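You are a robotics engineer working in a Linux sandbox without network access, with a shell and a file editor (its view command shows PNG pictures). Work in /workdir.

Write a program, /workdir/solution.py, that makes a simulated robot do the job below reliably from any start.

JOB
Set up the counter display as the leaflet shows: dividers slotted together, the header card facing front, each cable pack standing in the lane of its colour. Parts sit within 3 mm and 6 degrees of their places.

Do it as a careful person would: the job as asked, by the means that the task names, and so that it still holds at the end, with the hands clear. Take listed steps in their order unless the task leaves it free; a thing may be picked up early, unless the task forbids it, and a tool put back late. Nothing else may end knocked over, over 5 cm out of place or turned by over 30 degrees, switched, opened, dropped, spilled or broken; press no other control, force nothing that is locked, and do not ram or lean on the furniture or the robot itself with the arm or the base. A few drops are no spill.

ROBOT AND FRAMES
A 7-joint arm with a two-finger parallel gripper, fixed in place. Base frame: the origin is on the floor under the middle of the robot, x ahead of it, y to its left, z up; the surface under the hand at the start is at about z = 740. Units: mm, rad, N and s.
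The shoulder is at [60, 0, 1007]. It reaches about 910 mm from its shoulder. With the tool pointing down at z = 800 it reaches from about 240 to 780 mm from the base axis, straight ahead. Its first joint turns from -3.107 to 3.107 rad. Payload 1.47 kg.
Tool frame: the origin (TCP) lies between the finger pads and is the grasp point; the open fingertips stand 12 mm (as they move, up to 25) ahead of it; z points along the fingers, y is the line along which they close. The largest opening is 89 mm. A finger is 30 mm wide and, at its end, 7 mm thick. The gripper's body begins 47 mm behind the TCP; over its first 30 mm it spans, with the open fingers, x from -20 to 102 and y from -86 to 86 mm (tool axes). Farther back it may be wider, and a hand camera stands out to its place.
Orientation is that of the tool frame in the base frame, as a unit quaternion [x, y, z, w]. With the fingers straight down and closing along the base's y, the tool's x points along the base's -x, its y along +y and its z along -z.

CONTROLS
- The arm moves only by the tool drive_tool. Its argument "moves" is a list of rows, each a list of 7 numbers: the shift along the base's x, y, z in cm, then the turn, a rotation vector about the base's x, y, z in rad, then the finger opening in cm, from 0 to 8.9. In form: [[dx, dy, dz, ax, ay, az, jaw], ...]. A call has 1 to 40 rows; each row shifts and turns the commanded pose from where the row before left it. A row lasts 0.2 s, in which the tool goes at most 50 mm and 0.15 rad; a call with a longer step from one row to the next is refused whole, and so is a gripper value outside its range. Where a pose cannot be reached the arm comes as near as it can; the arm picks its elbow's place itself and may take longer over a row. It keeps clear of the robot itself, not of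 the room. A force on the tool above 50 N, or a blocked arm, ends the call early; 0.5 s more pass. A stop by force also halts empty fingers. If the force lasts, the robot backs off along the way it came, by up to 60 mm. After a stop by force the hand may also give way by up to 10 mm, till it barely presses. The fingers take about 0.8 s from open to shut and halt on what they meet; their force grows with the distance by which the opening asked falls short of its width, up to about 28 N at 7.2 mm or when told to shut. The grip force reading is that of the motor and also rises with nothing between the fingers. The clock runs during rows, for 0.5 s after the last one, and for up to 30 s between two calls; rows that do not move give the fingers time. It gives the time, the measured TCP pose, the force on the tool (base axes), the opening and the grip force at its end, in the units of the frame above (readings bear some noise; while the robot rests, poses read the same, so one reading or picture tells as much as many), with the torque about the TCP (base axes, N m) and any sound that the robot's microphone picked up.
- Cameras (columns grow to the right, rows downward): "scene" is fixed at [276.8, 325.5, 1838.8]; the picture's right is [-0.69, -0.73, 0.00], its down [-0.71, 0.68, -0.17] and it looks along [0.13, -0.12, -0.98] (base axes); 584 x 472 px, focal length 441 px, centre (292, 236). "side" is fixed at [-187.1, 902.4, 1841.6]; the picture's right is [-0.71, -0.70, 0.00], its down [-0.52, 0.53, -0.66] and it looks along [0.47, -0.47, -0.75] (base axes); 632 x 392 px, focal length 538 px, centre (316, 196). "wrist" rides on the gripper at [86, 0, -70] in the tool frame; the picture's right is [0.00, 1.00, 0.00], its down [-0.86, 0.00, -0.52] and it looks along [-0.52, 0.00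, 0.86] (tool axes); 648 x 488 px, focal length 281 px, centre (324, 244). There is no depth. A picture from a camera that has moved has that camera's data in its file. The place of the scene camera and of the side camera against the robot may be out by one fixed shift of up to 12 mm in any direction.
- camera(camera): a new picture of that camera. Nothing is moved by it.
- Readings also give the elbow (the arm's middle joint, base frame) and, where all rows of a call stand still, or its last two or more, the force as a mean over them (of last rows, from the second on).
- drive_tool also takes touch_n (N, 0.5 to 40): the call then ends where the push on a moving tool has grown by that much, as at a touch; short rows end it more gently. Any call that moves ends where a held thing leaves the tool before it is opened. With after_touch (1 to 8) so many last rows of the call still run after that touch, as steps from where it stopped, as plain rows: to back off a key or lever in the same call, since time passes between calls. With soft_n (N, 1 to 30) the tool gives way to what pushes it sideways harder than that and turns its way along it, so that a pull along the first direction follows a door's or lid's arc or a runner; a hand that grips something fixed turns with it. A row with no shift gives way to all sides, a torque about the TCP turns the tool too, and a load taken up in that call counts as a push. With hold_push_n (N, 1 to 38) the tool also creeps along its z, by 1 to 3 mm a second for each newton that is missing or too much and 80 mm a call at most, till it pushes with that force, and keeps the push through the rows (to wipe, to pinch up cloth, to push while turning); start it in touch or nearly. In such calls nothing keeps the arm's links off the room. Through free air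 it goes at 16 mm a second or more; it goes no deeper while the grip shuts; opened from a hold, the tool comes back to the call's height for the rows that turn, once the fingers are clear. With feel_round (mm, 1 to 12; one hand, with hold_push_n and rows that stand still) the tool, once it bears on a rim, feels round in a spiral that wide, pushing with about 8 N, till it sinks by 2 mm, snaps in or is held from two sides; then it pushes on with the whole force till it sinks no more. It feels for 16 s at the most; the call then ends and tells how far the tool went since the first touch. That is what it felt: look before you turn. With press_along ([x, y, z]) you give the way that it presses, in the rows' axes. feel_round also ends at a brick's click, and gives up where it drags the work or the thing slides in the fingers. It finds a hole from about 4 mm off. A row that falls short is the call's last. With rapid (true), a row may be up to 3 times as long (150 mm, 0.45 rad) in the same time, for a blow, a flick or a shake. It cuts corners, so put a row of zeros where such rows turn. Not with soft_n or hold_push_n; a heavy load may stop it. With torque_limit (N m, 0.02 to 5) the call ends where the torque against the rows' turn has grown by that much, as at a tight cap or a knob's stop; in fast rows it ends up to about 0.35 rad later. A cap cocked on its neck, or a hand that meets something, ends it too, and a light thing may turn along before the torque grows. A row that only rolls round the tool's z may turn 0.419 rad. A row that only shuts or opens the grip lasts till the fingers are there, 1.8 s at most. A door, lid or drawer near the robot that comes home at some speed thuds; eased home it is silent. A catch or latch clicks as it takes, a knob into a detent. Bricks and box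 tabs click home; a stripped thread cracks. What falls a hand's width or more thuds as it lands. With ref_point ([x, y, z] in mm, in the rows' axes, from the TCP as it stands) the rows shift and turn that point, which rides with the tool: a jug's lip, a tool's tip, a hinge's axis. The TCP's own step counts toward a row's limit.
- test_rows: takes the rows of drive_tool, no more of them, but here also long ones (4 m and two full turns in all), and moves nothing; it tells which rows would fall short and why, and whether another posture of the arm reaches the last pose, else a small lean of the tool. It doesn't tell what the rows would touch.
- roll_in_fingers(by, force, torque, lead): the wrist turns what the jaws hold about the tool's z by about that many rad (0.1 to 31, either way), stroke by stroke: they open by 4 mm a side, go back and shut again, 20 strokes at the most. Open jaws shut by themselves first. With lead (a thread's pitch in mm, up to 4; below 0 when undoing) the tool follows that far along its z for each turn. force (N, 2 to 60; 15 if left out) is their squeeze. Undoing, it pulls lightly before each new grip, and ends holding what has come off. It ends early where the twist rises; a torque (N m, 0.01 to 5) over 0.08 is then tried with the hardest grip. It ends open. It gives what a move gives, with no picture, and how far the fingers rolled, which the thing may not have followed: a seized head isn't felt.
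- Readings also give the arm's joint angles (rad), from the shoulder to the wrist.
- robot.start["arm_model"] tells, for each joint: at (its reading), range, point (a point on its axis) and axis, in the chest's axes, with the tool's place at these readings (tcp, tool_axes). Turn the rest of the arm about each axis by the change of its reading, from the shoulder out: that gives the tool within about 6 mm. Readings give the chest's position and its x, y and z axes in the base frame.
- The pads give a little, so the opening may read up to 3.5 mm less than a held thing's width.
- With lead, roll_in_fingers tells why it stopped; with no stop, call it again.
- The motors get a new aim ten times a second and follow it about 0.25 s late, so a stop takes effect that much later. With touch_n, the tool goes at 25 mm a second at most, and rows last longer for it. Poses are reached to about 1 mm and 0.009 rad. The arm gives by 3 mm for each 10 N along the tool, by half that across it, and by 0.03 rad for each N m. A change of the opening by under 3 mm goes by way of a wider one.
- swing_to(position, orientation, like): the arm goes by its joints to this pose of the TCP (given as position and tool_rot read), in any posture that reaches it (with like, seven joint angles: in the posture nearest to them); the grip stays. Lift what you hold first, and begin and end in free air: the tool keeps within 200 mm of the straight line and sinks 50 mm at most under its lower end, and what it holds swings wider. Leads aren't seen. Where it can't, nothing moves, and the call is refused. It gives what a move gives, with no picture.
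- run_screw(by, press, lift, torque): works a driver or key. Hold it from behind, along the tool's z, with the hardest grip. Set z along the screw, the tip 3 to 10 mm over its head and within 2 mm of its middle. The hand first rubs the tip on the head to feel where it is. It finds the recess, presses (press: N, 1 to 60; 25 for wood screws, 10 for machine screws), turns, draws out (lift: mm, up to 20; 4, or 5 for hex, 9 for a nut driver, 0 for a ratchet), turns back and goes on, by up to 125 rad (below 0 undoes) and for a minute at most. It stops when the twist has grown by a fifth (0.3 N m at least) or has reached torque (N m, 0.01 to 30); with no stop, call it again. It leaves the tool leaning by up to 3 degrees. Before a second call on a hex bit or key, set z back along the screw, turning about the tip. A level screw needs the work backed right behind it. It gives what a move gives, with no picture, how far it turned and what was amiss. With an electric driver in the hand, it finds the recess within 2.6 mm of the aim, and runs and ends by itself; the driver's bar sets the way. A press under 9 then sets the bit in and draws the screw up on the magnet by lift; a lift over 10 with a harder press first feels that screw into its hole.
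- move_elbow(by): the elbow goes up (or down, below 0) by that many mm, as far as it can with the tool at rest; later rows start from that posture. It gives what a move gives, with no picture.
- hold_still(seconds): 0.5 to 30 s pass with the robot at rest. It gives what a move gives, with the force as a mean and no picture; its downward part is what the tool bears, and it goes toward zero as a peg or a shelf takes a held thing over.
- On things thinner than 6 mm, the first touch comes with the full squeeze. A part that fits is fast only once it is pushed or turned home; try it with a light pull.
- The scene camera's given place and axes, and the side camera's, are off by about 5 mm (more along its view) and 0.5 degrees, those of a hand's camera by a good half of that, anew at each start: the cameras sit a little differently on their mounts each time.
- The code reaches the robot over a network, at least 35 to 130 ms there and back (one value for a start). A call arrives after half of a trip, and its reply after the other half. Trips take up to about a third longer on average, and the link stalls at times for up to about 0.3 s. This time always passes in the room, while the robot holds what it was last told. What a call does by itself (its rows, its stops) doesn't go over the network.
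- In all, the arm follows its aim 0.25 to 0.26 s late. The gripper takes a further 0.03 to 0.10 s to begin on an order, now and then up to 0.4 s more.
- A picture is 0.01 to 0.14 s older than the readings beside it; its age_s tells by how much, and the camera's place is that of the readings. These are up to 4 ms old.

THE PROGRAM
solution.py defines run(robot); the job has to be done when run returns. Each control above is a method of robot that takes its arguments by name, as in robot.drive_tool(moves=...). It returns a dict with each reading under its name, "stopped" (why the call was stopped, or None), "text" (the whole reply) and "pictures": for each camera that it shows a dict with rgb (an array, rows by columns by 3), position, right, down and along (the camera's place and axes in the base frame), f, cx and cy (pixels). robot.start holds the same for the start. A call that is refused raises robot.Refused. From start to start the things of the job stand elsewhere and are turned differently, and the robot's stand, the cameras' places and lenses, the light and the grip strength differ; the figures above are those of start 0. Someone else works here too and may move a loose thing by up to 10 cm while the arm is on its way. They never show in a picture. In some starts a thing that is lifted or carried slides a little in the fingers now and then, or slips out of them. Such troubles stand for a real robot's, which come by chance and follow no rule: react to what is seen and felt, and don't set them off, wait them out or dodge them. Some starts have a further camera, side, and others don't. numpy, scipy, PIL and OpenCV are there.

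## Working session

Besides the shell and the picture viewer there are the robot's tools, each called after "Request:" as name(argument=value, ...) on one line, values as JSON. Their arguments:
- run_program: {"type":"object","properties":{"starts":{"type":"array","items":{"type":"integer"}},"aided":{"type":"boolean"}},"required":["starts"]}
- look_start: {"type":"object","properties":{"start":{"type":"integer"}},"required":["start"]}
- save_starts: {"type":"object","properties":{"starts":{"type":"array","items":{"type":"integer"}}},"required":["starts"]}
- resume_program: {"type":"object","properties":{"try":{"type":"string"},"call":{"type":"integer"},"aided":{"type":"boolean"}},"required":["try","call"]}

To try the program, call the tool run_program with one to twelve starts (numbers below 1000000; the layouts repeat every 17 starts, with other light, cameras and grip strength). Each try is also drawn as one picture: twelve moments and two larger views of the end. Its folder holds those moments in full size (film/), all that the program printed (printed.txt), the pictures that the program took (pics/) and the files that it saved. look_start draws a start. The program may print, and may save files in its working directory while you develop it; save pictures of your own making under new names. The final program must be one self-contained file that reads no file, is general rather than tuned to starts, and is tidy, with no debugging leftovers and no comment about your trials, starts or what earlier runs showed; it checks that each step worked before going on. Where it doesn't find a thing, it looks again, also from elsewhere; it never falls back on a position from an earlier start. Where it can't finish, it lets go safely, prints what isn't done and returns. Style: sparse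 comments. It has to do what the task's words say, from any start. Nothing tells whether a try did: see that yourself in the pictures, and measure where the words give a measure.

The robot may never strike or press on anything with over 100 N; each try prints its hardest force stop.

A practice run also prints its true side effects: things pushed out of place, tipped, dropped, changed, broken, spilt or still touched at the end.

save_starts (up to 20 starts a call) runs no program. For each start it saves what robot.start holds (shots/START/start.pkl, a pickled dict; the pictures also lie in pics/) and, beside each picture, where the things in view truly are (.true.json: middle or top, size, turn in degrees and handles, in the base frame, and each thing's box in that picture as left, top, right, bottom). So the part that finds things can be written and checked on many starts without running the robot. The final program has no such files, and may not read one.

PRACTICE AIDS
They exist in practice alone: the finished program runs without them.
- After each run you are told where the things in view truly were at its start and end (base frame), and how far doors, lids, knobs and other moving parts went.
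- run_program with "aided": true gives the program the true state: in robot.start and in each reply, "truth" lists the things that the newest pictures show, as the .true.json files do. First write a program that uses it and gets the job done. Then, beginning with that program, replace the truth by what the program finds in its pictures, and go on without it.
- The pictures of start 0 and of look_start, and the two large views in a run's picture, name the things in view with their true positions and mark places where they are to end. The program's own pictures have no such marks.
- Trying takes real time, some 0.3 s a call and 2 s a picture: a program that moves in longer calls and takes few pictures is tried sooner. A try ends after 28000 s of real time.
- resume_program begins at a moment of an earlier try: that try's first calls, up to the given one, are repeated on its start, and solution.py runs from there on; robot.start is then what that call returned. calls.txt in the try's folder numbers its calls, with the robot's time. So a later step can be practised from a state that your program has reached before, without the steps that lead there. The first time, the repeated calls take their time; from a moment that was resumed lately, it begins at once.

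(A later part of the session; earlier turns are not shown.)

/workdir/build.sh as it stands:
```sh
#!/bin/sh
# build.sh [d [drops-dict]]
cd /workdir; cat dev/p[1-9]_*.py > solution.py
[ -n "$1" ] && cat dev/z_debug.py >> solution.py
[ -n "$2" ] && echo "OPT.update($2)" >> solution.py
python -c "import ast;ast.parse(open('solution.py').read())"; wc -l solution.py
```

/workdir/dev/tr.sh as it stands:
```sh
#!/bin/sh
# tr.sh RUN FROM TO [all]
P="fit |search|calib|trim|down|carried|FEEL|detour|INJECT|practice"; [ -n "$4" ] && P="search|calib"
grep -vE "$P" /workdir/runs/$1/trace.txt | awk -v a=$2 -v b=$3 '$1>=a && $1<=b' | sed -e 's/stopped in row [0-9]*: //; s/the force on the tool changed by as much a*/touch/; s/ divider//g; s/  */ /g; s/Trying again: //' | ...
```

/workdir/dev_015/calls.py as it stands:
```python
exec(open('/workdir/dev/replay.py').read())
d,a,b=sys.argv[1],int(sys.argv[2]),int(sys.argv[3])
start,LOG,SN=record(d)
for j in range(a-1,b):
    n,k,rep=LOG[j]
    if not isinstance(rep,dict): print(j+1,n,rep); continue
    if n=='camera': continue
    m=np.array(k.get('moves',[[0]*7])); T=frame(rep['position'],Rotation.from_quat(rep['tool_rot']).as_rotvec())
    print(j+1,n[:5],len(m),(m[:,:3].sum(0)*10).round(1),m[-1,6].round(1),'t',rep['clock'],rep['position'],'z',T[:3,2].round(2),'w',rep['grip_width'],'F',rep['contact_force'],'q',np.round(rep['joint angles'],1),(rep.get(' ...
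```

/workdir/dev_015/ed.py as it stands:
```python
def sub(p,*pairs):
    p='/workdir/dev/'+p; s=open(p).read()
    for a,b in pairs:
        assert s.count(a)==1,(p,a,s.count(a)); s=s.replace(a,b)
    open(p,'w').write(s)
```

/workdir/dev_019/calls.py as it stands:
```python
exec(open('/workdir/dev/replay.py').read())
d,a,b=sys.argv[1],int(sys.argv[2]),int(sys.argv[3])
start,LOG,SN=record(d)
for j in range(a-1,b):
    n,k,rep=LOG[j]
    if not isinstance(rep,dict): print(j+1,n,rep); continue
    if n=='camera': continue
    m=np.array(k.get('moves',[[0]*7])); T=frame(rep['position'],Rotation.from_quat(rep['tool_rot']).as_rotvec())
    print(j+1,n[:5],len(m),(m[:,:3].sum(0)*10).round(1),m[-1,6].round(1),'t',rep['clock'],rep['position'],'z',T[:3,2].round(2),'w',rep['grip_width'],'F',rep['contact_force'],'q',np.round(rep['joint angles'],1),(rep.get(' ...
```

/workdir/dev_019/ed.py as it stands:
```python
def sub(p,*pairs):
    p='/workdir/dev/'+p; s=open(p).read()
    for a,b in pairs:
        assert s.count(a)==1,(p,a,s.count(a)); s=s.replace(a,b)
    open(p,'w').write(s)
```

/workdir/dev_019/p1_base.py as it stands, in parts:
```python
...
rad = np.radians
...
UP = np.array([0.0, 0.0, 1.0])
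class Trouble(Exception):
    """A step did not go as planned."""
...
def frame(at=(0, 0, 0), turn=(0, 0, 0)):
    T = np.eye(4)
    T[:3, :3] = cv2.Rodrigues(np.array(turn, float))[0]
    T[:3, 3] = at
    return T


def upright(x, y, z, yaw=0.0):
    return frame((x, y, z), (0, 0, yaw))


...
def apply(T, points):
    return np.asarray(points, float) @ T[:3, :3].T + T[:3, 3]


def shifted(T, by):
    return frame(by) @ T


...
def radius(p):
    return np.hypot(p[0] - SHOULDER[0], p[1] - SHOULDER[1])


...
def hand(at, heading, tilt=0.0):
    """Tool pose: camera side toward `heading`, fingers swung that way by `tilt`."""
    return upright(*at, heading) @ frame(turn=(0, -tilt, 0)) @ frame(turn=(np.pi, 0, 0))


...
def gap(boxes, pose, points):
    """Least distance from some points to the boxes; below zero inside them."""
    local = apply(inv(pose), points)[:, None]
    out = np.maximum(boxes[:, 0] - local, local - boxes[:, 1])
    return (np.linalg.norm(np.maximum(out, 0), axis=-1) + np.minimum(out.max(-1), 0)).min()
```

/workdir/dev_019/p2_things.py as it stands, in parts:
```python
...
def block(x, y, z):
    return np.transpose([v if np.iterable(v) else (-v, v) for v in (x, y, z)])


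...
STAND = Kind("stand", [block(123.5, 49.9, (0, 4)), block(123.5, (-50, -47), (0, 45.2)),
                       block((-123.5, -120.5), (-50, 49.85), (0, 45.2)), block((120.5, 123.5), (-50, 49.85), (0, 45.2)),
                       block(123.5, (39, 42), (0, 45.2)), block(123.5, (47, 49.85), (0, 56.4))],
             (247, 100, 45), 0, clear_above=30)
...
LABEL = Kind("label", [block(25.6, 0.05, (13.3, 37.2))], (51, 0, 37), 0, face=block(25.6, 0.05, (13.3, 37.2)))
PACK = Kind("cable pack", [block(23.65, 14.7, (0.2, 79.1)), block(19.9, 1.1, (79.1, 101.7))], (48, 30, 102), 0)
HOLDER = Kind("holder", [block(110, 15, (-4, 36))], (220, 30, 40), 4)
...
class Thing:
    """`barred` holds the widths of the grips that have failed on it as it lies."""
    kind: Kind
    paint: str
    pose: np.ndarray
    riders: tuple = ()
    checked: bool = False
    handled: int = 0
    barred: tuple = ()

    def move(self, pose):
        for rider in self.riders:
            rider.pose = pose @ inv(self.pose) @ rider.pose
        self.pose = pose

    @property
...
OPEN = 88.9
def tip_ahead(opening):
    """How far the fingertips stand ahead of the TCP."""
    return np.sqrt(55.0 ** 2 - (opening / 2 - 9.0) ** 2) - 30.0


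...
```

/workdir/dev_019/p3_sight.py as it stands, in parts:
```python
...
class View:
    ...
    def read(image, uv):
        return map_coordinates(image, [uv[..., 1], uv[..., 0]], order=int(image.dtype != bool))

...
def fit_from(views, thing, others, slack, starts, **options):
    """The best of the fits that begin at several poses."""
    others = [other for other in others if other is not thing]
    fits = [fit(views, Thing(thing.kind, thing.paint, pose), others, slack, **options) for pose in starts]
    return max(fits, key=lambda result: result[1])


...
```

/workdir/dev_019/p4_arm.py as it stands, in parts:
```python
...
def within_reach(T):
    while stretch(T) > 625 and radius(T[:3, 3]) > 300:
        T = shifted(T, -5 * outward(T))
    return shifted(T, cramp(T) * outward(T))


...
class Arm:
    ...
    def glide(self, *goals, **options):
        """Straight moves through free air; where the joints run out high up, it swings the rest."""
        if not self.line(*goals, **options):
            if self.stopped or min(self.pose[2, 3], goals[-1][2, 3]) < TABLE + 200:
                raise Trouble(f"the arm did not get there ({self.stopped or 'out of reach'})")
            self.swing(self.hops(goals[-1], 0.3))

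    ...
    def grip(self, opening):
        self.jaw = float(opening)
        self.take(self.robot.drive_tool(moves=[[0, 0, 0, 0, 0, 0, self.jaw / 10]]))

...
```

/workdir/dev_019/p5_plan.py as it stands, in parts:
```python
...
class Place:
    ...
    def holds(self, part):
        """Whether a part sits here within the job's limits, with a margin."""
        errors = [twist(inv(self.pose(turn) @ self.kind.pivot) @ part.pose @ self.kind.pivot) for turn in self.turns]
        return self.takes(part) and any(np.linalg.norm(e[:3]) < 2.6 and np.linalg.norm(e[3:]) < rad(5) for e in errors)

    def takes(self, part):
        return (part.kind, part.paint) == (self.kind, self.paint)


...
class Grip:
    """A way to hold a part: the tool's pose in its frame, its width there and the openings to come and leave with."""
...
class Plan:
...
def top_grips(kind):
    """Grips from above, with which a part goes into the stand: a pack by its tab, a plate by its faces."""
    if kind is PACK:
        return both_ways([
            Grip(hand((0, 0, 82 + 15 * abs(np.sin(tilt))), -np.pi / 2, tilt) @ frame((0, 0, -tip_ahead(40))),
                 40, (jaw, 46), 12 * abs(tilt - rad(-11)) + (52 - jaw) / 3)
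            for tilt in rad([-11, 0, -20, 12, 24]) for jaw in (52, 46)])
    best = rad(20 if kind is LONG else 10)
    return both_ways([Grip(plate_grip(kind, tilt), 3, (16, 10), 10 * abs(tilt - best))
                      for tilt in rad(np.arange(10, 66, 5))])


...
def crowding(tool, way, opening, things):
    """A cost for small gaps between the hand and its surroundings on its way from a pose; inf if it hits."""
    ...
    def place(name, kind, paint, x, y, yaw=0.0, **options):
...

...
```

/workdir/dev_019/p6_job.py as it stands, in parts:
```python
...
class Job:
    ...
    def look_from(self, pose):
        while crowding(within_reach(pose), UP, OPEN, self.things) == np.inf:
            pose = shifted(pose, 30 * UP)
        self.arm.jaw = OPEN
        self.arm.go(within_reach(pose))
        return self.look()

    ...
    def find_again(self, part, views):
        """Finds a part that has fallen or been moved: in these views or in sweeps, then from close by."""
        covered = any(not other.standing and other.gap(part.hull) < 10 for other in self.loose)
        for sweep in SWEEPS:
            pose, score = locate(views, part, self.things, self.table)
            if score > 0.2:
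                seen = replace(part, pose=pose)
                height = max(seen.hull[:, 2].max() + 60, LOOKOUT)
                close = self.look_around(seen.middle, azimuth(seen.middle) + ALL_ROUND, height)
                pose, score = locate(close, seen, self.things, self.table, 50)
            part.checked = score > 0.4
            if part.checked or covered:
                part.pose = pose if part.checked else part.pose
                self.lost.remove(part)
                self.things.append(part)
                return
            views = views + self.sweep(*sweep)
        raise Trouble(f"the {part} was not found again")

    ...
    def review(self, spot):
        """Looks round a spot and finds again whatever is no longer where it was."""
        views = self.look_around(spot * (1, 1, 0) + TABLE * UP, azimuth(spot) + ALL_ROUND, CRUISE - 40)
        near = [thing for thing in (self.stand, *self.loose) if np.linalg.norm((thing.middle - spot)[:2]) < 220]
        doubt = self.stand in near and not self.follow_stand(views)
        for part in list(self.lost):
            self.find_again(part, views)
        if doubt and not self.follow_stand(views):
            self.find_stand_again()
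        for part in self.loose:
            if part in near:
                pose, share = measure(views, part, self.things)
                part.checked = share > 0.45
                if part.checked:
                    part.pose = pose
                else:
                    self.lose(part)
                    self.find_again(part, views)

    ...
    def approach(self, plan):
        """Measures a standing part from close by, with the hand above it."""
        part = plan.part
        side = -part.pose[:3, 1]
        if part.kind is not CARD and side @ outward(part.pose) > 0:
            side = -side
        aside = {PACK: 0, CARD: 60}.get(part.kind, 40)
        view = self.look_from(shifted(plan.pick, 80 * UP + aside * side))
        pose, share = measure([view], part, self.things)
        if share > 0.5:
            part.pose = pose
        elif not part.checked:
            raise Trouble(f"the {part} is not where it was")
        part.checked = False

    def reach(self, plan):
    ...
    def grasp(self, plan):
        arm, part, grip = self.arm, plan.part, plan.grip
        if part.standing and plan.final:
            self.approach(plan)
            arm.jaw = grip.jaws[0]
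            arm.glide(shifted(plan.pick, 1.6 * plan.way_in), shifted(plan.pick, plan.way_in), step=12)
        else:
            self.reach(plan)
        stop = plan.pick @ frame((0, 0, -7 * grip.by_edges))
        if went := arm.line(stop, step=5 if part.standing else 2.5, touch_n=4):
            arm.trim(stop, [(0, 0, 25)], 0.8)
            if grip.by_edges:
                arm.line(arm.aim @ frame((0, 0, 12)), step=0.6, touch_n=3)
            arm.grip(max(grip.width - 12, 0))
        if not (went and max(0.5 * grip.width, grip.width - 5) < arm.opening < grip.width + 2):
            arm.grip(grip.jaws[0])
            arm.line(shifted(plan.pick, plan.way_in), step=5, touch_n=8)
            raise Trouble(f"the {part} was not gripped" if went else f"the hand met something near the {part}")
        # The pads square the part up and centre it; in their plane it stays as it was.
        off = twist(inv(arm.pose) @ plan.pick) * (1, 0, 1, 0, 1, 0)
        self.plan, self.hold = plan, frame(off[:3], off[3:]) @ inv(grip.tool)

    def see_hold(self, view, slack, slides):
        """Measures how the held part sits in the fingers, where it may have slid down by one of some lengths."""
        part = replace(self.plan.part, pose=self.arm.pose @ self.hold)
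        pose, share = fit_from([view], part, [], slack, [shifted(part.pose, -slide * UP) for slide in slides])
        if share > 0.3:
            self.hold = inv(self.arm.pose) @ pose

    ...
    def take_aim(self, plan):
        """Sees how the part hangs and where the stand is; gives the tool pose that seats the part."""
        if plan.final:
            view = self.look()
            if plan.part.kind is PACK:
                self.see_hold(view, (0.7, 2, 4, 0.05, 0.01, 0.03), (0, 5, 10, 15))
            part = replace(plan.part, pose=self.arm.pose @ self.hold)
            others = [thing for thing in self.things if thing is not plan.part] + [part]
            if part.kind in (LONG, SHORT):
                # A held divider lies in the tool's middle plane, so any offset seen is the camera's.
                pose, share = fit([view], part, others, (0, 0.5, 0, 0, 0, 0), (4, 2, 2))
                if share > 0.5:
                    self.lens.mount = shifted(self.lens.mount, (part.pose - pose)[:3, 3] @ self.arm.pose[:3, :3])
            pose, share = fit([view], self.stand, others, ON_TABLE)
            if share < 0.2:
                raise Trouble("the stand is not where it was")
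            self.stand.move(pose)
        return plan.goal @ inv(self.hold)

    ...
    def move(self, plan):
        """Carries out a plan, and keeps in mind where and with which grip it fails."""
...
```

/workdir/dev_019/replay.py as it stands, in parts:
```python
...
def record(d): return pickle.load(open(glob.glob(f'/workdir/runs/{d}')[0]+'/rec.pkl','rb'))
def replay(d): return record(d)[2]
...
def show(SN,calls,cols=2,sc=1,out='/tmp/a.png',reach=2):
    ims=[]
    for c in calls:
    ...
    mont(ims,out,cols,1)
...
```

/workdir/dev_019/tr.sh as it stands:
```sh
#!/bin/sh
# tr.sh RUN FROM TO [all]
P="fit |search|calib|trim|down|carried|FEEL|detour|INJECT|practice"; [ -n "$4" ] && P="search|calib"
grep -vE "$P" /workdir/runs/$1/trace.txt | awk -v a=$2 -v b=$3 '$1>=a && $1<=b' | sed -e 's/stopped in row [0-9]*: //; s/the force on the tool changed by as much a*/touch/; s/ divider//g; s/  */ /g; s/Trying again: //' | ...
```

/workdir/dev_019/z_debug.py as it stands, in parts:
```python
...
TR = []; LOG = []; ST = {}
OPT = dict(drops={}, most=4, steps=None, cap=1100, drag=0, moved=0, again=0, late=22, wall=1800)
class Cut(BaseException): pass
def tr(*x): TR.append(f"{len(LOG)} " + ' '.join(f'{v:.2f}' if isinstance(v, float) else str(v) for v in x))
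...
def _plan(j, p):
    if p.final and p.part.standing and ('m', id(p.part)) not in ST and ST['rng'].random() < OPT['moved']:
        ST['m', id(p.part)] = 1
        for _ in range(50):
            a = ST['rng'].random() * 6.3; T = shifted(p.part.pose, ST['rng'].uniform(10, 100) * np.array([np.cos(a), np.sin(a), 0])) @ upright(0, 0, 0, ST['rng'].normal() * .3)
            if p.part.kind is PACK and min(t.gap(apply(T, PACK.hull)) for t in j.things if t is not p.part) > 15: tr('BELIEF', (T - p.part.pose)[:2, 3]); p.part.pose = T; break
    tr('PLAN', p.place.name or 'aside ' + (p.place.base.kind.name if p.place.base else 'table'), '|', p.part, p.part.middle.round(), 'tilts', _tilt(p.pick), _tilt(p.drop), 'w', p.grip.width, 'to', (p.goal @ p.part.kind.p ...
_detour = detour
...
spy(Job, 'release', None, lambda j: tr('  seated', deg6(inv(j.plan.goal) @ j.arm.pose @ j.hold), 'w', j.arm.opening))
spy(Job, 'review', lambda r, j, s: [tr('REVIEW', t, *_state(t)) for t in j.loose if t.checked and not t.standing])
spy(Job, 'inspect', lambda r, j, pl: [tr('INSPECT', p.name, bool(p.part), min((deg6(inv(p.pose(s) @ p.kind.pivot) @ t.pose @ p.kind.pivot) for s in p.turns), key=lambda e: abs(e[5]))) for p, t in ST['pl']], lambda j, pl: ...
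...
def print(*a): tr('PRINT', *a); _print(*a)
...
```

```bash
cd /workdir && sh dev/tr.sh 019_start126 691 760 all | cut -c1-140 | head -50; python dev/calls.py 019_start126 705 722 20 | cut -c1-170; cat > /tmp/s.py <<'E'
exec(open('/workdir/dev/replay.py').read())
SN=replay('019_start126'); ks=[k for k in SN if 700<k<740]; print(ks); show(SN,ks[1:5:2])
E
python /tmp/s.py
```

```text
691 PLAN yellow pack, back row | yellow cable pack [ 531. -304. 791.] tilts 24 24 w 40 to [458. 192. 795.] [ 0. -0. 1.]
694 fit yellow cable pack 0.98 [-0.8 -0. 0.1 0. 0. -0.7]
696 trim [ 0. 0.5 -0.7 0.1 0.1 -0.1]
697 held 39.00 [ 0.2 0.4 -0.9 0.1 0.1 -0.1]
703 carried 130
704 fit yellow cable pack 0.92 [ 0.4 0.3 -2.9 -0.3 -0.3 0.6]
704 fit stand 0.90 [ 0. 0.8 0. -0. 0. 0. ]
706 fit yellow cable pack 0.48 [ 0.1 5.9 2.4 5. 0.1 -0.1]
706 fit stand 0.87 [-0.1 -0.5 -0. 0. 0. 0.1]
711 trim [ 1. 0.1 0.2 -0. -0. -0.1]
713 stop: touch [ 0.4 -0.9 -1.3] [446.3 185.8 890.9]
713 CATCH [-0.7 0.6 3.9 0.1 0. -0.1] [ 0.4 -0.9 -1.3] [ 0. 5. -2.]
715 fit yellow cable pack 0.96 [-0.6 10.2 -2.4 7.4 -0.1 0.4]
715 fit stand 0.84 [ 0. 0.5 0. 0. -0. -0. ]
717 trim [ 0.3 -0.1 0.1 0.4 0.1 0.2]
719 stop: touch [-0.7 -0.3 0. ] [442.5 185.7 890.5]
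719 CATCH [ 0.8 -0. 2.4 -0. -0.3 0.2] [-0.7 -0.3 0. ] [ 1. 0. -1.]
721 fit yellow cable pack 0.33 [ 0.5 -4.1 8.4 -2. -0.1 -0.2]
721 fit stand 0.79 [-0.6 3.4 0. 0. -0. -0.5]
723 trim [-0.1 0.4 0. 0.1 0.1 0. ]
725 stop: touch [-0.3 0. -0.3] [444.9 186.9 891.7]
725 CATCH [-0.1 0.7 11.3 0.1 0.1 0. ] [-0.3 0. -0.3] [4. 2. 2.]
727 fit yellow cable pack 0.33 [ 0.1 1.2 -6.6 -0.6 -0.2 -0. ]
727 fit stand 0.79 [-0. -0.1 0. 0. -0. -0.1]
728 trim [ 0.4 -0.1 -0.8 -0.1 0.1 -0.2]
730 stop: touch [-0.8 -0.7 0.2] [446.7 187.6 892.2]
730 CATCH [-0.4 -0.8 5.2 -0.2 0.1 -0.2] [-0.8 -0.7 0.2] [ 1. -3. -3.]
732 fit yellow cable pack 0.32 [ 0.1 -0.4 -0.5 -0.3 -0.2 0.1]
732 fit stand 0.83 [-0.2 0.1 -0. -0. 0. 0. ]
735 trim [ 0.2 0.3 -0.5 -0.1 -0. -0.1]
737 stop: touch [-0.3 0.7 0. ] [448.3 189.4 892.3]
737 CATCH [ 0.6 -0.2 4.7 -0.2 -0.1 -0.1] [-0.3 0.7 0. ] [2. 1. 2.]
739 fit yellow cable pack 0.32 [-0.1 0.3 0.4 0.1 0.1 -0.4]
739 fit stand 0.83 [-0.2 1.2 0. 0. -0. -0.4]
743 trim [ 0.2 -0.4 1.5 0.2 0.1 0.3]
745 stop: touch [-0.1 0.3 0.2] [450.2 188.5 892.5]
745 CATCH [ 0. -1. 5.3 -0.1 -0.2 0.3] [-0.1 0.3 0.2] [-1. -3. 0.]
747 fit yellow cable pack 0.48 [-1.4 1.1 -2.2 0.4 0.5 1. ]
747 fit stand 0.76 [-0.4 1.3 0. 0. -0. -0.4]
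752 trim [ 0.5 0.7 -0.8 0.3 -0.2 -0.1]
754 stop: touch [-0.5 -0.1 0.3] [449.6 191.9 892.3]
754 CATCH [ 0.2 0.1 2.9 -0.1 0.1 -0.1] [-0.5 -0.1 0.3] [-1. 0. 2.]
756 fit yellow cable pack 0.43 [ 1.2 -0.4 4.6 0.6 0. -2. ]
756 fit stand 0.82 [-0.4 1.3 0. 0. -0. -0.4]
759 trim [-0.4 0.1 -0.3 -0.1 0.1 0.1]
705 drive 7 [ 38.   18.6 -50.7] 2.8 t 1380.5 [450.5, 188.4, 929.4] z [ 0.37  0.17 -0.91] w 39.0 F [0.0, -0.4, -0.5] q [ 0.4 -0.3  0.   2.6 -0.   0.4  0. ]  
707 drive 2 [-3.3 -1.5 -2.5] 2.8 t 1382.2 [446.8, 186.4, 927.9] z [ 0.42  0.19 -0.88] w 39.0 F [-0.4, 0.0, -1.5] q [ 0.4 -0.3  0.   2.7 -0.   0.3  0. ]  
708 drive 1 [-0.3  0.1 -1. ] 2.8 t 1383.0 [446.4, 186.4, 925.9] z [ 0.43  0.2  -0.88] w 39.0 F [0.6, 0.0, 0.2] q [ 0.4 -0.3  0.   2.7  0.   0.3  0. ]  
709 drive 1 [-0.   0.1  1. ] 2.8 t 1383.8 [446.2, 187.2, 927.1] z [ 0.44  0.21 -0.88] w 39.0 F [-0.5, -0.2, -0.1] q [ 0.4 -0.3  0.   2.7 -0.   0.3  0. ]  
710 drive 1 [ 0.1 -0.5 -0.2] 2.8 t 1384.6 [447.1, 187.0, 927.4] z [ 0.44  0.2  -0.88] w 39.0 F [0.1, -0.5, -0.4] q [ 0.4 -0.3  0.   2.7 -0.   0.3  0. ]  
711 drive 1 [-0.6 -0.3 -0.5] 2.8 t 1385.4 [445.8, 187.3, 927.1] z [ 0.44  0.21 -0.88] w 39.0 F [0.4, -1.1, -0.1] q [ 0.4 -0.3  0.   2.7 -0.   0.3  0. ]  
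712 drive 14 [  0.3  -0.4 -20. ] 2.8 t 1388.9 [446.3, 186.8, 907.3] z [ 0.44  0.21 -0.88] w 39.0 F [-0.8, 1.0, -0.1] q [ 0.4 -0.3  0.   2.7 -0.   0.2  0. ]  
713 drive 14 [  0.   -0.1 -20.2] 2.8 t 1392.3 [446.3, 185.8, 890.9] z [ 0.44  0.2  -0.88] w 39.0 F [0.4, -0.9, -1.3] q [ 0.4 -0.2  0.   2.8 -0.   0.1  0. ] stopped in row
714 drive 5 [ 0.  0. 36.] 2.8 t 1393.9 [446.2, 186.4, 927.0] z [ 0.44  0.21 -0.88] w 39.0 F [0.4, -0.1, -0.6] q [ 0.4 -0.3  0.   2.7  0.   0.3  0. ]  
716 drive 2 [-2.9 -0.7  1.1] 2.8 t 1395.4 [443.3, 185.0, 928.0] z [ 0.51  0.23 -0.83] w 39.0 F [-0.6, -0.6, -0.6] q [ 0.4 -0.4  0.   2.8 -0.   0.1  0. ]  
717 drive 1 [-0.6  0.5  0.1] 2.8 t 1396.2 [443.1, 186.3, 928.3] z [ 0.53  0.25 -0.81] w 39.0 F [-0.2, -0.3, -0.2] q [ 0.4 -0.4  0.   2.8 -0.   0.1  0. ]  
718 drive 14 [ -0.3  -0.4 -20. ] 2.8 t 1399.6 [442.2, 186.6, 909.4] z [ 0.53  0.25 -0.81] w 39.0 F [-0.3, -0.7, 0.0] q [ 0.4 -0.3  0.   2.8 -0.  -0.   0. ]  
719 drive 15 [  0.2  -0.5 -21.1] 2.8 t 1403.3 [442.5, 185.7, 890.5] z [ 0.53  0.25 -0.81] w 39.0 F [-0.7, -0.3, 0.0] q [ 0.4 -0.2  0.   2.9 -0.  -0.1  0. ] stopped in row
720 drive 5 [ 0.   0.  37.6] 2.8 t 1404.9 [442.7, 186.3, 928.2] z [ 0.54  0.25 -0.81] w 39.0 F [0.3, 0.0, -0.2] q [ 0.4 -0.4  0.   2.8 -0.   0.1  0. ]  
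722 drive 3 [ 2.1  0.6 -7.9] 2.8 t 1406.8 [445.1, 187.2, 920.2] z [ 0.52  0.23 -0.82] w 39.0 F [-1.3, 0.0, -0.1] q [ 0.4 -0.3  0.1  2.8 -0.   0.1  0. ]  
[704, 706, 715, 721, 727, 732, 739]
```

View /tmp/a.png

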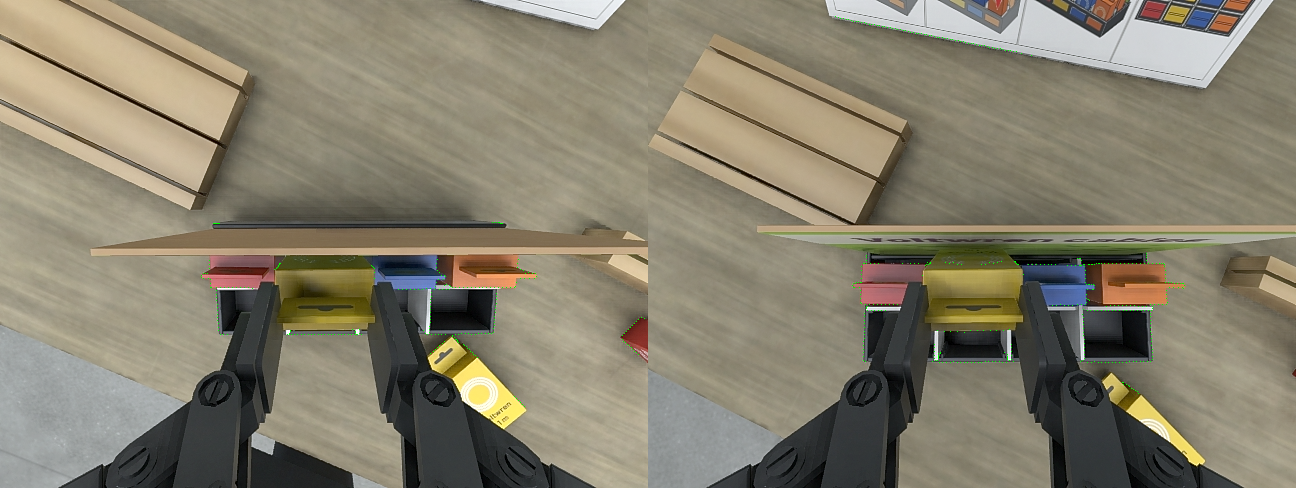

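```bash
cd /workdir && cat > /tmp/e.py <<'E'
exec(open('/workdir/dev/ed.py').read())
sub('p2_things.py',
 ("[block(23.65, 14.7, (0.2, 79.1)), block(19.9, 1.1, (79.1, 101.7))]","[block(23.55, 14.8, (0.2, 77.8)), block(19.85, 1.2, (77.8, 101.3))]"),
 ("    checked: bool = False\n","    doubted: bool = False\n"))
sub('p5_plan.py',
 ("""        return self.takes(part) and any(np.linalg.norm(e[:3]) < 2.6 and np.linalg.norm(e[3:]) < rad(5) for e in errors)
""","""        margin = 0.86 if part.handled < 3 else 0.97
        return self.takes(part) and any(max(np.linalg.norm(e[:3]) / 3, np.linalg.norm(e[3:]) / rad(6)) < margin
                                        for e in errors)
"""),
 ("""            Grip(hand((0, 0, 82 + 15 * abs(np.sin(tilt))), -np.pi / 2, tilt) @ frame((0, 0, -tip_ahead(40))),
                 40, (jaw, 46), 12 * abs(tilt - rad(-11)) + (52 - jaw) / 3)
            for tilt in rad([-11, 0, -20, 12, 24]) for jaw in (52, 46)])
""","""            Grip(hand((0, 0, max(level, 82 + 15 * abs(np.sin(tilt)))), -np.pi / 2, tilt) @ frame((0, 0, -tip_ahead(40))),
                 40, (jaw, 46), 12 * abs(tilt - rad(-11)) + cost)
            for tilt in rad([-11, 0, -20, 12, 24]) for level, jaw, cost in ((0, 52, 0), (0, 46, 2), (95, 46, 8))])
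"""))
sub('p6_job.py',
 ("while crowding(within_reach(pose), UP, OPEN, self.things) == np.inf:","while crowding(within_reach(pose), UP, OPEN, self.things) > 1:"),
 ("""            part.checked = score > 0.4
            if part.checked or covered:
                part.pose = pose if part.checked else part.pose
""","""            if score > 0.4 or covered:
                part.pose = pose if score > 0.4 else part.pose
"""),
 ("""                part.checked = share > 0.45
                if part.checked:
""","""                if share > 0.45:
"""),
 ("""        \"\"\"Measures a standing part from close by, with the hand above it.\"\"\"
""","""        \"\"\"Measures a standing part from close by; a poor fit is passed only after a look from all round.\"\"\"
"""),
 ("""        if share > 0.5:
            part.pose = pose
        elif not part.checked:
            raise Trouble(f"the {part} is not where it was")
        part.checked = False
""","""        part.doubted = share < 0.5 and not part.doubted
        if part.doubted:
            raise Trouble(f"the {part} is not where it was")
        if share >= 0.5:
            part.pose = pose
"""),
 ("""            arm.jaw = grip.jaws[0]
            arm.glide(shifted(plan.pick, 1.6""","""            arm.grip(grip.jaws[0])
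            arm.glide(shifted(plan.pick, 1.6"""),
 ("""    def see_hold(self, view, slack, slides):
        \"\"\"Measures how the held part sits in the fingers, where it may have slid down by one of some lengths.\"\"\"
        part = replace(self.plan.part, pose=self.arm.pose @ self.hold)
        pose, share = fit_from([view], part, [], slack, [shifted(part.pose, -slide * UP) for slide in slides])
        if share > 0.3:
""","""    def see_hold(self, view, slack, slides, least=0.0):
        \"\"\"Measures how the held part sits in the fingers, where it may have slid down; small changes are passed over.\"\"\"
        part = replace(self.plan.part, pose=self.arm.pose @ self.hold)
        others = [thing for thing in self.things if thing is not self.plan.part]
        pose, share = fit_from([view], part, others, slack, [shifted(part.pose, -slide * UP) for slide in slides])
        if share > (0.6 if least else 0.3) and np.linalg.norm((pose - part.pose)[:3, 3]) > least:
"""),
 ("(0.7, 2, 4, 0.05, 0.01, 0.03), (0, 5, 10, 15))","(0.7, 2, 4, 0.05, 0.01, 0.03), (0, 5, 10, 15), 3)"))
sub('z_debug.py',("if t.checked and not t.standing","if not t.standing"))
E
python /tmp/e.py && ./build.sh && grep -n "checked" dev/*.py | cut -c1-80; cat dev/t8.py
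```

```text
1660 solution.py
exec(open('/workdir/dev/lib8.py').read())
if __name__=='__main__':
  for d in sys.argv[1:]:
    t0=time.time(); th,table,chain=scene(d); out=f"{d} {round(time.time()-t0)}s leaf{sum(t.kind is LEAFLET for t in th)}"; t0=time.time(); placed=[]
    for step in steps(th[0],COLOURS):
        todo=list(step)
        while todo:
            parts=[t for t in th if t not in placed and any(p.takes(t) for p in todo)]
            p=choose(todo,parts,top_grips(todo[0].kind),th,chain,[])
            if not p:
                r=aside(parts[0],th,table,chain); out+=r or ' FAIL'
                if not r or out.count('aside')>3: todo.pop()
                continue
            out+=f' {str(p.part)[0]}{tilt(p.pick)}/{round(cramp(p.pick))}'; p.part.pose=p.goal; placed.append(p.part); todo.remove(p.place)
    print(out,round(time.time()-t0),flush=True)
```

```bash
cd /workdir && for d in runs/01[3-9]_*; do [ -f $d/trace.txt ] || continue; python - $d <<'E'
import sys,re
L=open(sys.argv[1]+'/trace.txt').read().split('\n'); plan=''; out=[]; n=0; last=0
for l in L:
    if 'PLAN' in l: plan=l.split('|')[1].split('[')[0].strip() if '|' in l else l[:40]; n+=1; last=int(l.split()[0])
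    if 'stop: the held thing left' in l: out.append(f"{plan}#{n}@{int(l.split()[0])-last}")
print(sys.argv[1][5:8]+':'+sys.argv[1][14:],n,out if out else '',end='; ')
E
done
```

```text
013:19 27 ; 013:23 0 ; 013:28 17 ; 013:33 14 ; 013:34 13 ; 013:37 7 ; 013:44 16 ; 013:49 22 ; 014:19 31 ; 014:23 0 ; 014:33 28 ; 014:34 13 ; 014:37 40 ; 014:44 13 ; 015:40 160 ['46 PLAN long divider long divider [163. #1@12']; 015:52 22 ; 015:55 17 ; 015:56 48 ; 015:58 28 ['773 PLAN blue pack, front row blue cable#22@13']; 015:59 19 ['352 PLAN red pack, back row red cable pa#9@9']; 015:62 190 ; 015:63 10 ; 015:64 16 ; 015:65 18 ; 016:69 2 ; 016:70 8 ; 016:71 14 ['short divider#11@11']; 016:72 8 ; 016:75 12 ; 016:79 15 ; 016:80 12 ; 017:85 6 ; 017:86 9 ; 017:87 11 ; 017:88 6 ; 017:89 6 ; 017:90 8 ['short divider#5@14']; 017:91 10 ; 017:92 11 ; 017:93 7 ; 017:95 7 ; 017:96 5 ; 017:97 19 ; 018:102 1 ; 018:104 1 ; 018:106 2 ; 018:108 1 ; 018:109 1 ; 018:110 1 ; 018:112 12 ; 018:113 1 ; 019:119 17 ; 019:120 16 ; 019:121 26 ; 019:122 17 ; 019:123 19 ; 019:124 20 ; 019:125 17 ; 019:126 18 ['red cable pack#13@10']; 019:127 22 ; 019:128 18 ; 019:132 15 ; 019:133 15 ; Traceback (most recent call last):
  File "<stdin>", line 4, in <module>
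ValueError: invalid literal for int() with base 10: "tr('PLAN',"
Traceback (most recent call last):
  File "<stdin>", line 4, in <module>
ValueError: invalid literal for int() with base 10: "tr('PLAN',"
Traceback (most recent call last):
  File "<stdin>", line 4, in <module>
ValueError: invalid literal for int() with base 10: "tr('PLAN',"
```

```bash
cd /workdir && cat > dev/moved.py <<'E'
exec(open('/workdir/dev/replay.py').read())
for d in sys.argv[1:]:
    d=os.path.basename(d)
    try: start,LOG,SN=record(d)
    except Exception: continue
    if not start.get('truth'): continue
    first=next((i for i,(n,k,r) in enumerate(LOG) if isinstance(r,dict) and r['grip_width']<30),len(LOG))
    seen=[(q['name'],np.array(q['centre'])) for q in start['truth']]; out=[]
    for k in sorted(SN):
        if k>first: break
        for q in SN[k].get('truth') or []:
            same=[c for n,c in seen if n==q['name']]; total={'short divider':3}.get(q['name'],2 if 'pack' in q['name'] else 1)
            if not same or min(np.linalg.norm(c-q['centre']) for c in same)>3:
                if len(same)>=total: out.append((k,q['name'],round(min(np.linalg.norm(c-q['centre']) for c in same))))
                seen.append((q['name'],np.array(q['centre'])))
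    print(d[5+4:],first,out or '',end='; ')
E
python dev/moved.py runs/01[5-9]_*; echo; grep -l "not where it was" runs/01[3-8]_*/trace.txt; grep -B3 "not where it was" runs/019*/trace.txt | grep -E "BELIEF|PRINT" | cut -c10-90
```

```text
runs/013_start34/trace.txt
runs/013_start37/trace.txt
runs/013_start44/trace.txt
start119/trace.txt-260 BELIEF [  1.8 -35.6]
start119/trace.txt:264 PRINT Trying again: the yellow cable pack is not where it 
start119/trace.txt-320 BELIEF [-32.6  42.8]
start119/trace.txt:323 PRINT Trying again: the orange cable pack is not where it 
start120/trace.txt-301 BELIEF [-44.2 -25.1]
start120/trace.txt:306 PRINT Trying again: the red cable pack is not where it was
start121/trace.txt-278 BELIEF [ 14.7 -17. ]
start121/trace.txt:283 PRINT Trying again: the blue cable pack is not where it wa
start121/trace.txt-465 BELIEF [-73.3 -13.2]
start121/trace.txt:468 PRINT Trying again: the yellow cable pack is not where it 
start122/trace.txt-384 BELIEF [ 20.8 -36.2]
start122/trace.txt:387 PRINT Trying again: the orange cable pack is not where it 
start124/trace.txt-347 BELIEF [-77.5 -62.7]
start124/trace.txt:350 PRINT Trying again: the red cable pack is not where it wasTraceback (most recent call last):
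  File "/workdir/dev/moved.py", line 7, in <module>
    first=next((i for i,(n,k,r) in enumerate(LOG) if isinstance(r,dict) and r['grip_width']<30),len(LOG))
  File "/workdir/dev/moved.py", line 7, in <genexpr>
    first=next((i for i,(n,k,r) in enumerate(LOG) if isinstance(r,dict) and r['grip_width']<30),len(LOG))
                                                                            ~^^^^^^^^^^^^^^
KeyError: 'grip_width'
```

```bash
cd /workdir && sed -i "s/r\['grip_width'\]<30/r.get('grip_width',88)<30/" dev/moved.py && python dev/moved.py runs/01[5-9]_*; echo; grep -h -B4 "not where it was" runs/013_start{34,37,44}/trace.txt | cut -c1-110 | head -24
```

```text
40 50 ; 52 50 ; 55 50 ; 56 51 ; 58 50 ; 59 52 ; 62 49 ; 63 50 ; 64 51 ; 65 51 ; 68 49 ; 69 52 ; 70 49 ; 71 50 ; 72 51 ; 73 51 ; 74 50 ; 75 50 ; 79 49 ; 80 49 ; 85 52 ; 86 51 ; 87 51 ; 88 49 ; 89 49 ; 90 50 ; 91 51 ; 92 50 ; 93 49 ; 95 51 ; 96 50 ; 97 50 ; 102 49 ; 104 50 ; 106 50 ; 108 50 ; 109 50 ; 110 49 ; 112 49 ; 113 49 ; 119 50 ; 120 51 ; 121 51 ; 122 50 ; 123 50 ; 124 50 ; 125 50 ; 126 50 ; 127 50 ; 128 50 ; 132 51 ; 133 50 ; 
316    stop:  thing left the tool; the commanded pose is now the  [-0.5  0.6  0.2]
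316 PRINT Trying again: the arm did not get there (the held thing left the tool; the commanded pose is now the
316 PLAN orange pack, back row [283.  94.] tilt 11 52 True
319   fit orange cable pack 0.02 [-0.5 -0.4  0.   0.   0.  -1.1]
319 PRINT Trying again: the orange cable pack is not where it was.
320 PLAN orange pack, back row [283.  94.] tilt 11 52 True
323   fit orange cable pack 0.05 [-1.7  0.2  0.   0.   0.  -0.1]
323 PRINT Trying again: the orange cable pack is not where it was.
324 PLAN orange pack, back row [283.  94.] tilt 11 52 True
327   fit orange cable pack 0.03 [ 0.2 -0.4  0.   0.   0.  -1.4]
327 PRINT Trying again: the orange cable pack is not where it was.
328 PLAN orange pack, back row [283.  94.] tilt 11 52 True
331   fit orange cable pack 0.05 [-2.7 -0.7  0.   0.   0.  -0.7]
331 PRINT Trying again: the orange cable pack is not where it was.
332 PLAN orange pack, back row [283.  94.] tilt 11 52 True
335   fit orange cable pack 0.02 [-0.6 -0.2  0.   0.   0.  -1.1]
335 PRINT Trying again: the orange cable pack is not where it was.
--
111    stop: in row 8: the held thing left the tool; the commande [ 0.4 -0.1  2.5]
111 PRINT Trying again: the arm did not get there (stopped in row 8: the held thing left the tool; the command
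113 PLAN short divider at 60 mm [ 64. 659.] tilt 10 16 True
116   fit short divider 0.02 [ 0.  -3.4  0.   0.  -0.  -0.5]
116 PRINT Trying again: the short divider is not where it was.
117 PLAN short divider at 60 mm [ 64. 659.] tilt 10 16 True
```

```bash
cd /workdir && cat > /tmp/e.py <<'E'
exec(open('/workdir/dev/ed.py').read())
sub('z_debug.py',("late=22, wall=1800","late=22, wall=1800, stand=0"),
("    tr('PLAN', p.place.name","""    if p.final and 'stand' not in ST and ST['rng'].random() < OPT['stand']:
        for _ in range(80):
            a = ST['rng'].random() * 6.3; T = shifted(j.stand.pose, ST['rng'].uniform(10, 100) * np.array([np.cos(a), np.sin(a), 0])) @ upright(0, 0, 0, ST['rng'].normal() * .2)
            if radius(T[:3, 3]) > 380 and min(t.gap(apply(T, STAND.hull)) for t in j.things if t is not j.stand and t not in j.stand.riders) > 15: tr('BELIEF STAND', (T - j.stand.pose)[:2, 3]); j.stand.move(T); ST['stand'] = 1; break
    tr('PLAN', p.place.name"""))
E
python /tmp/e.py && ./build.sh d "stand=.05,cap=900,wall=2400"
```

```text
1770 solution.py
```

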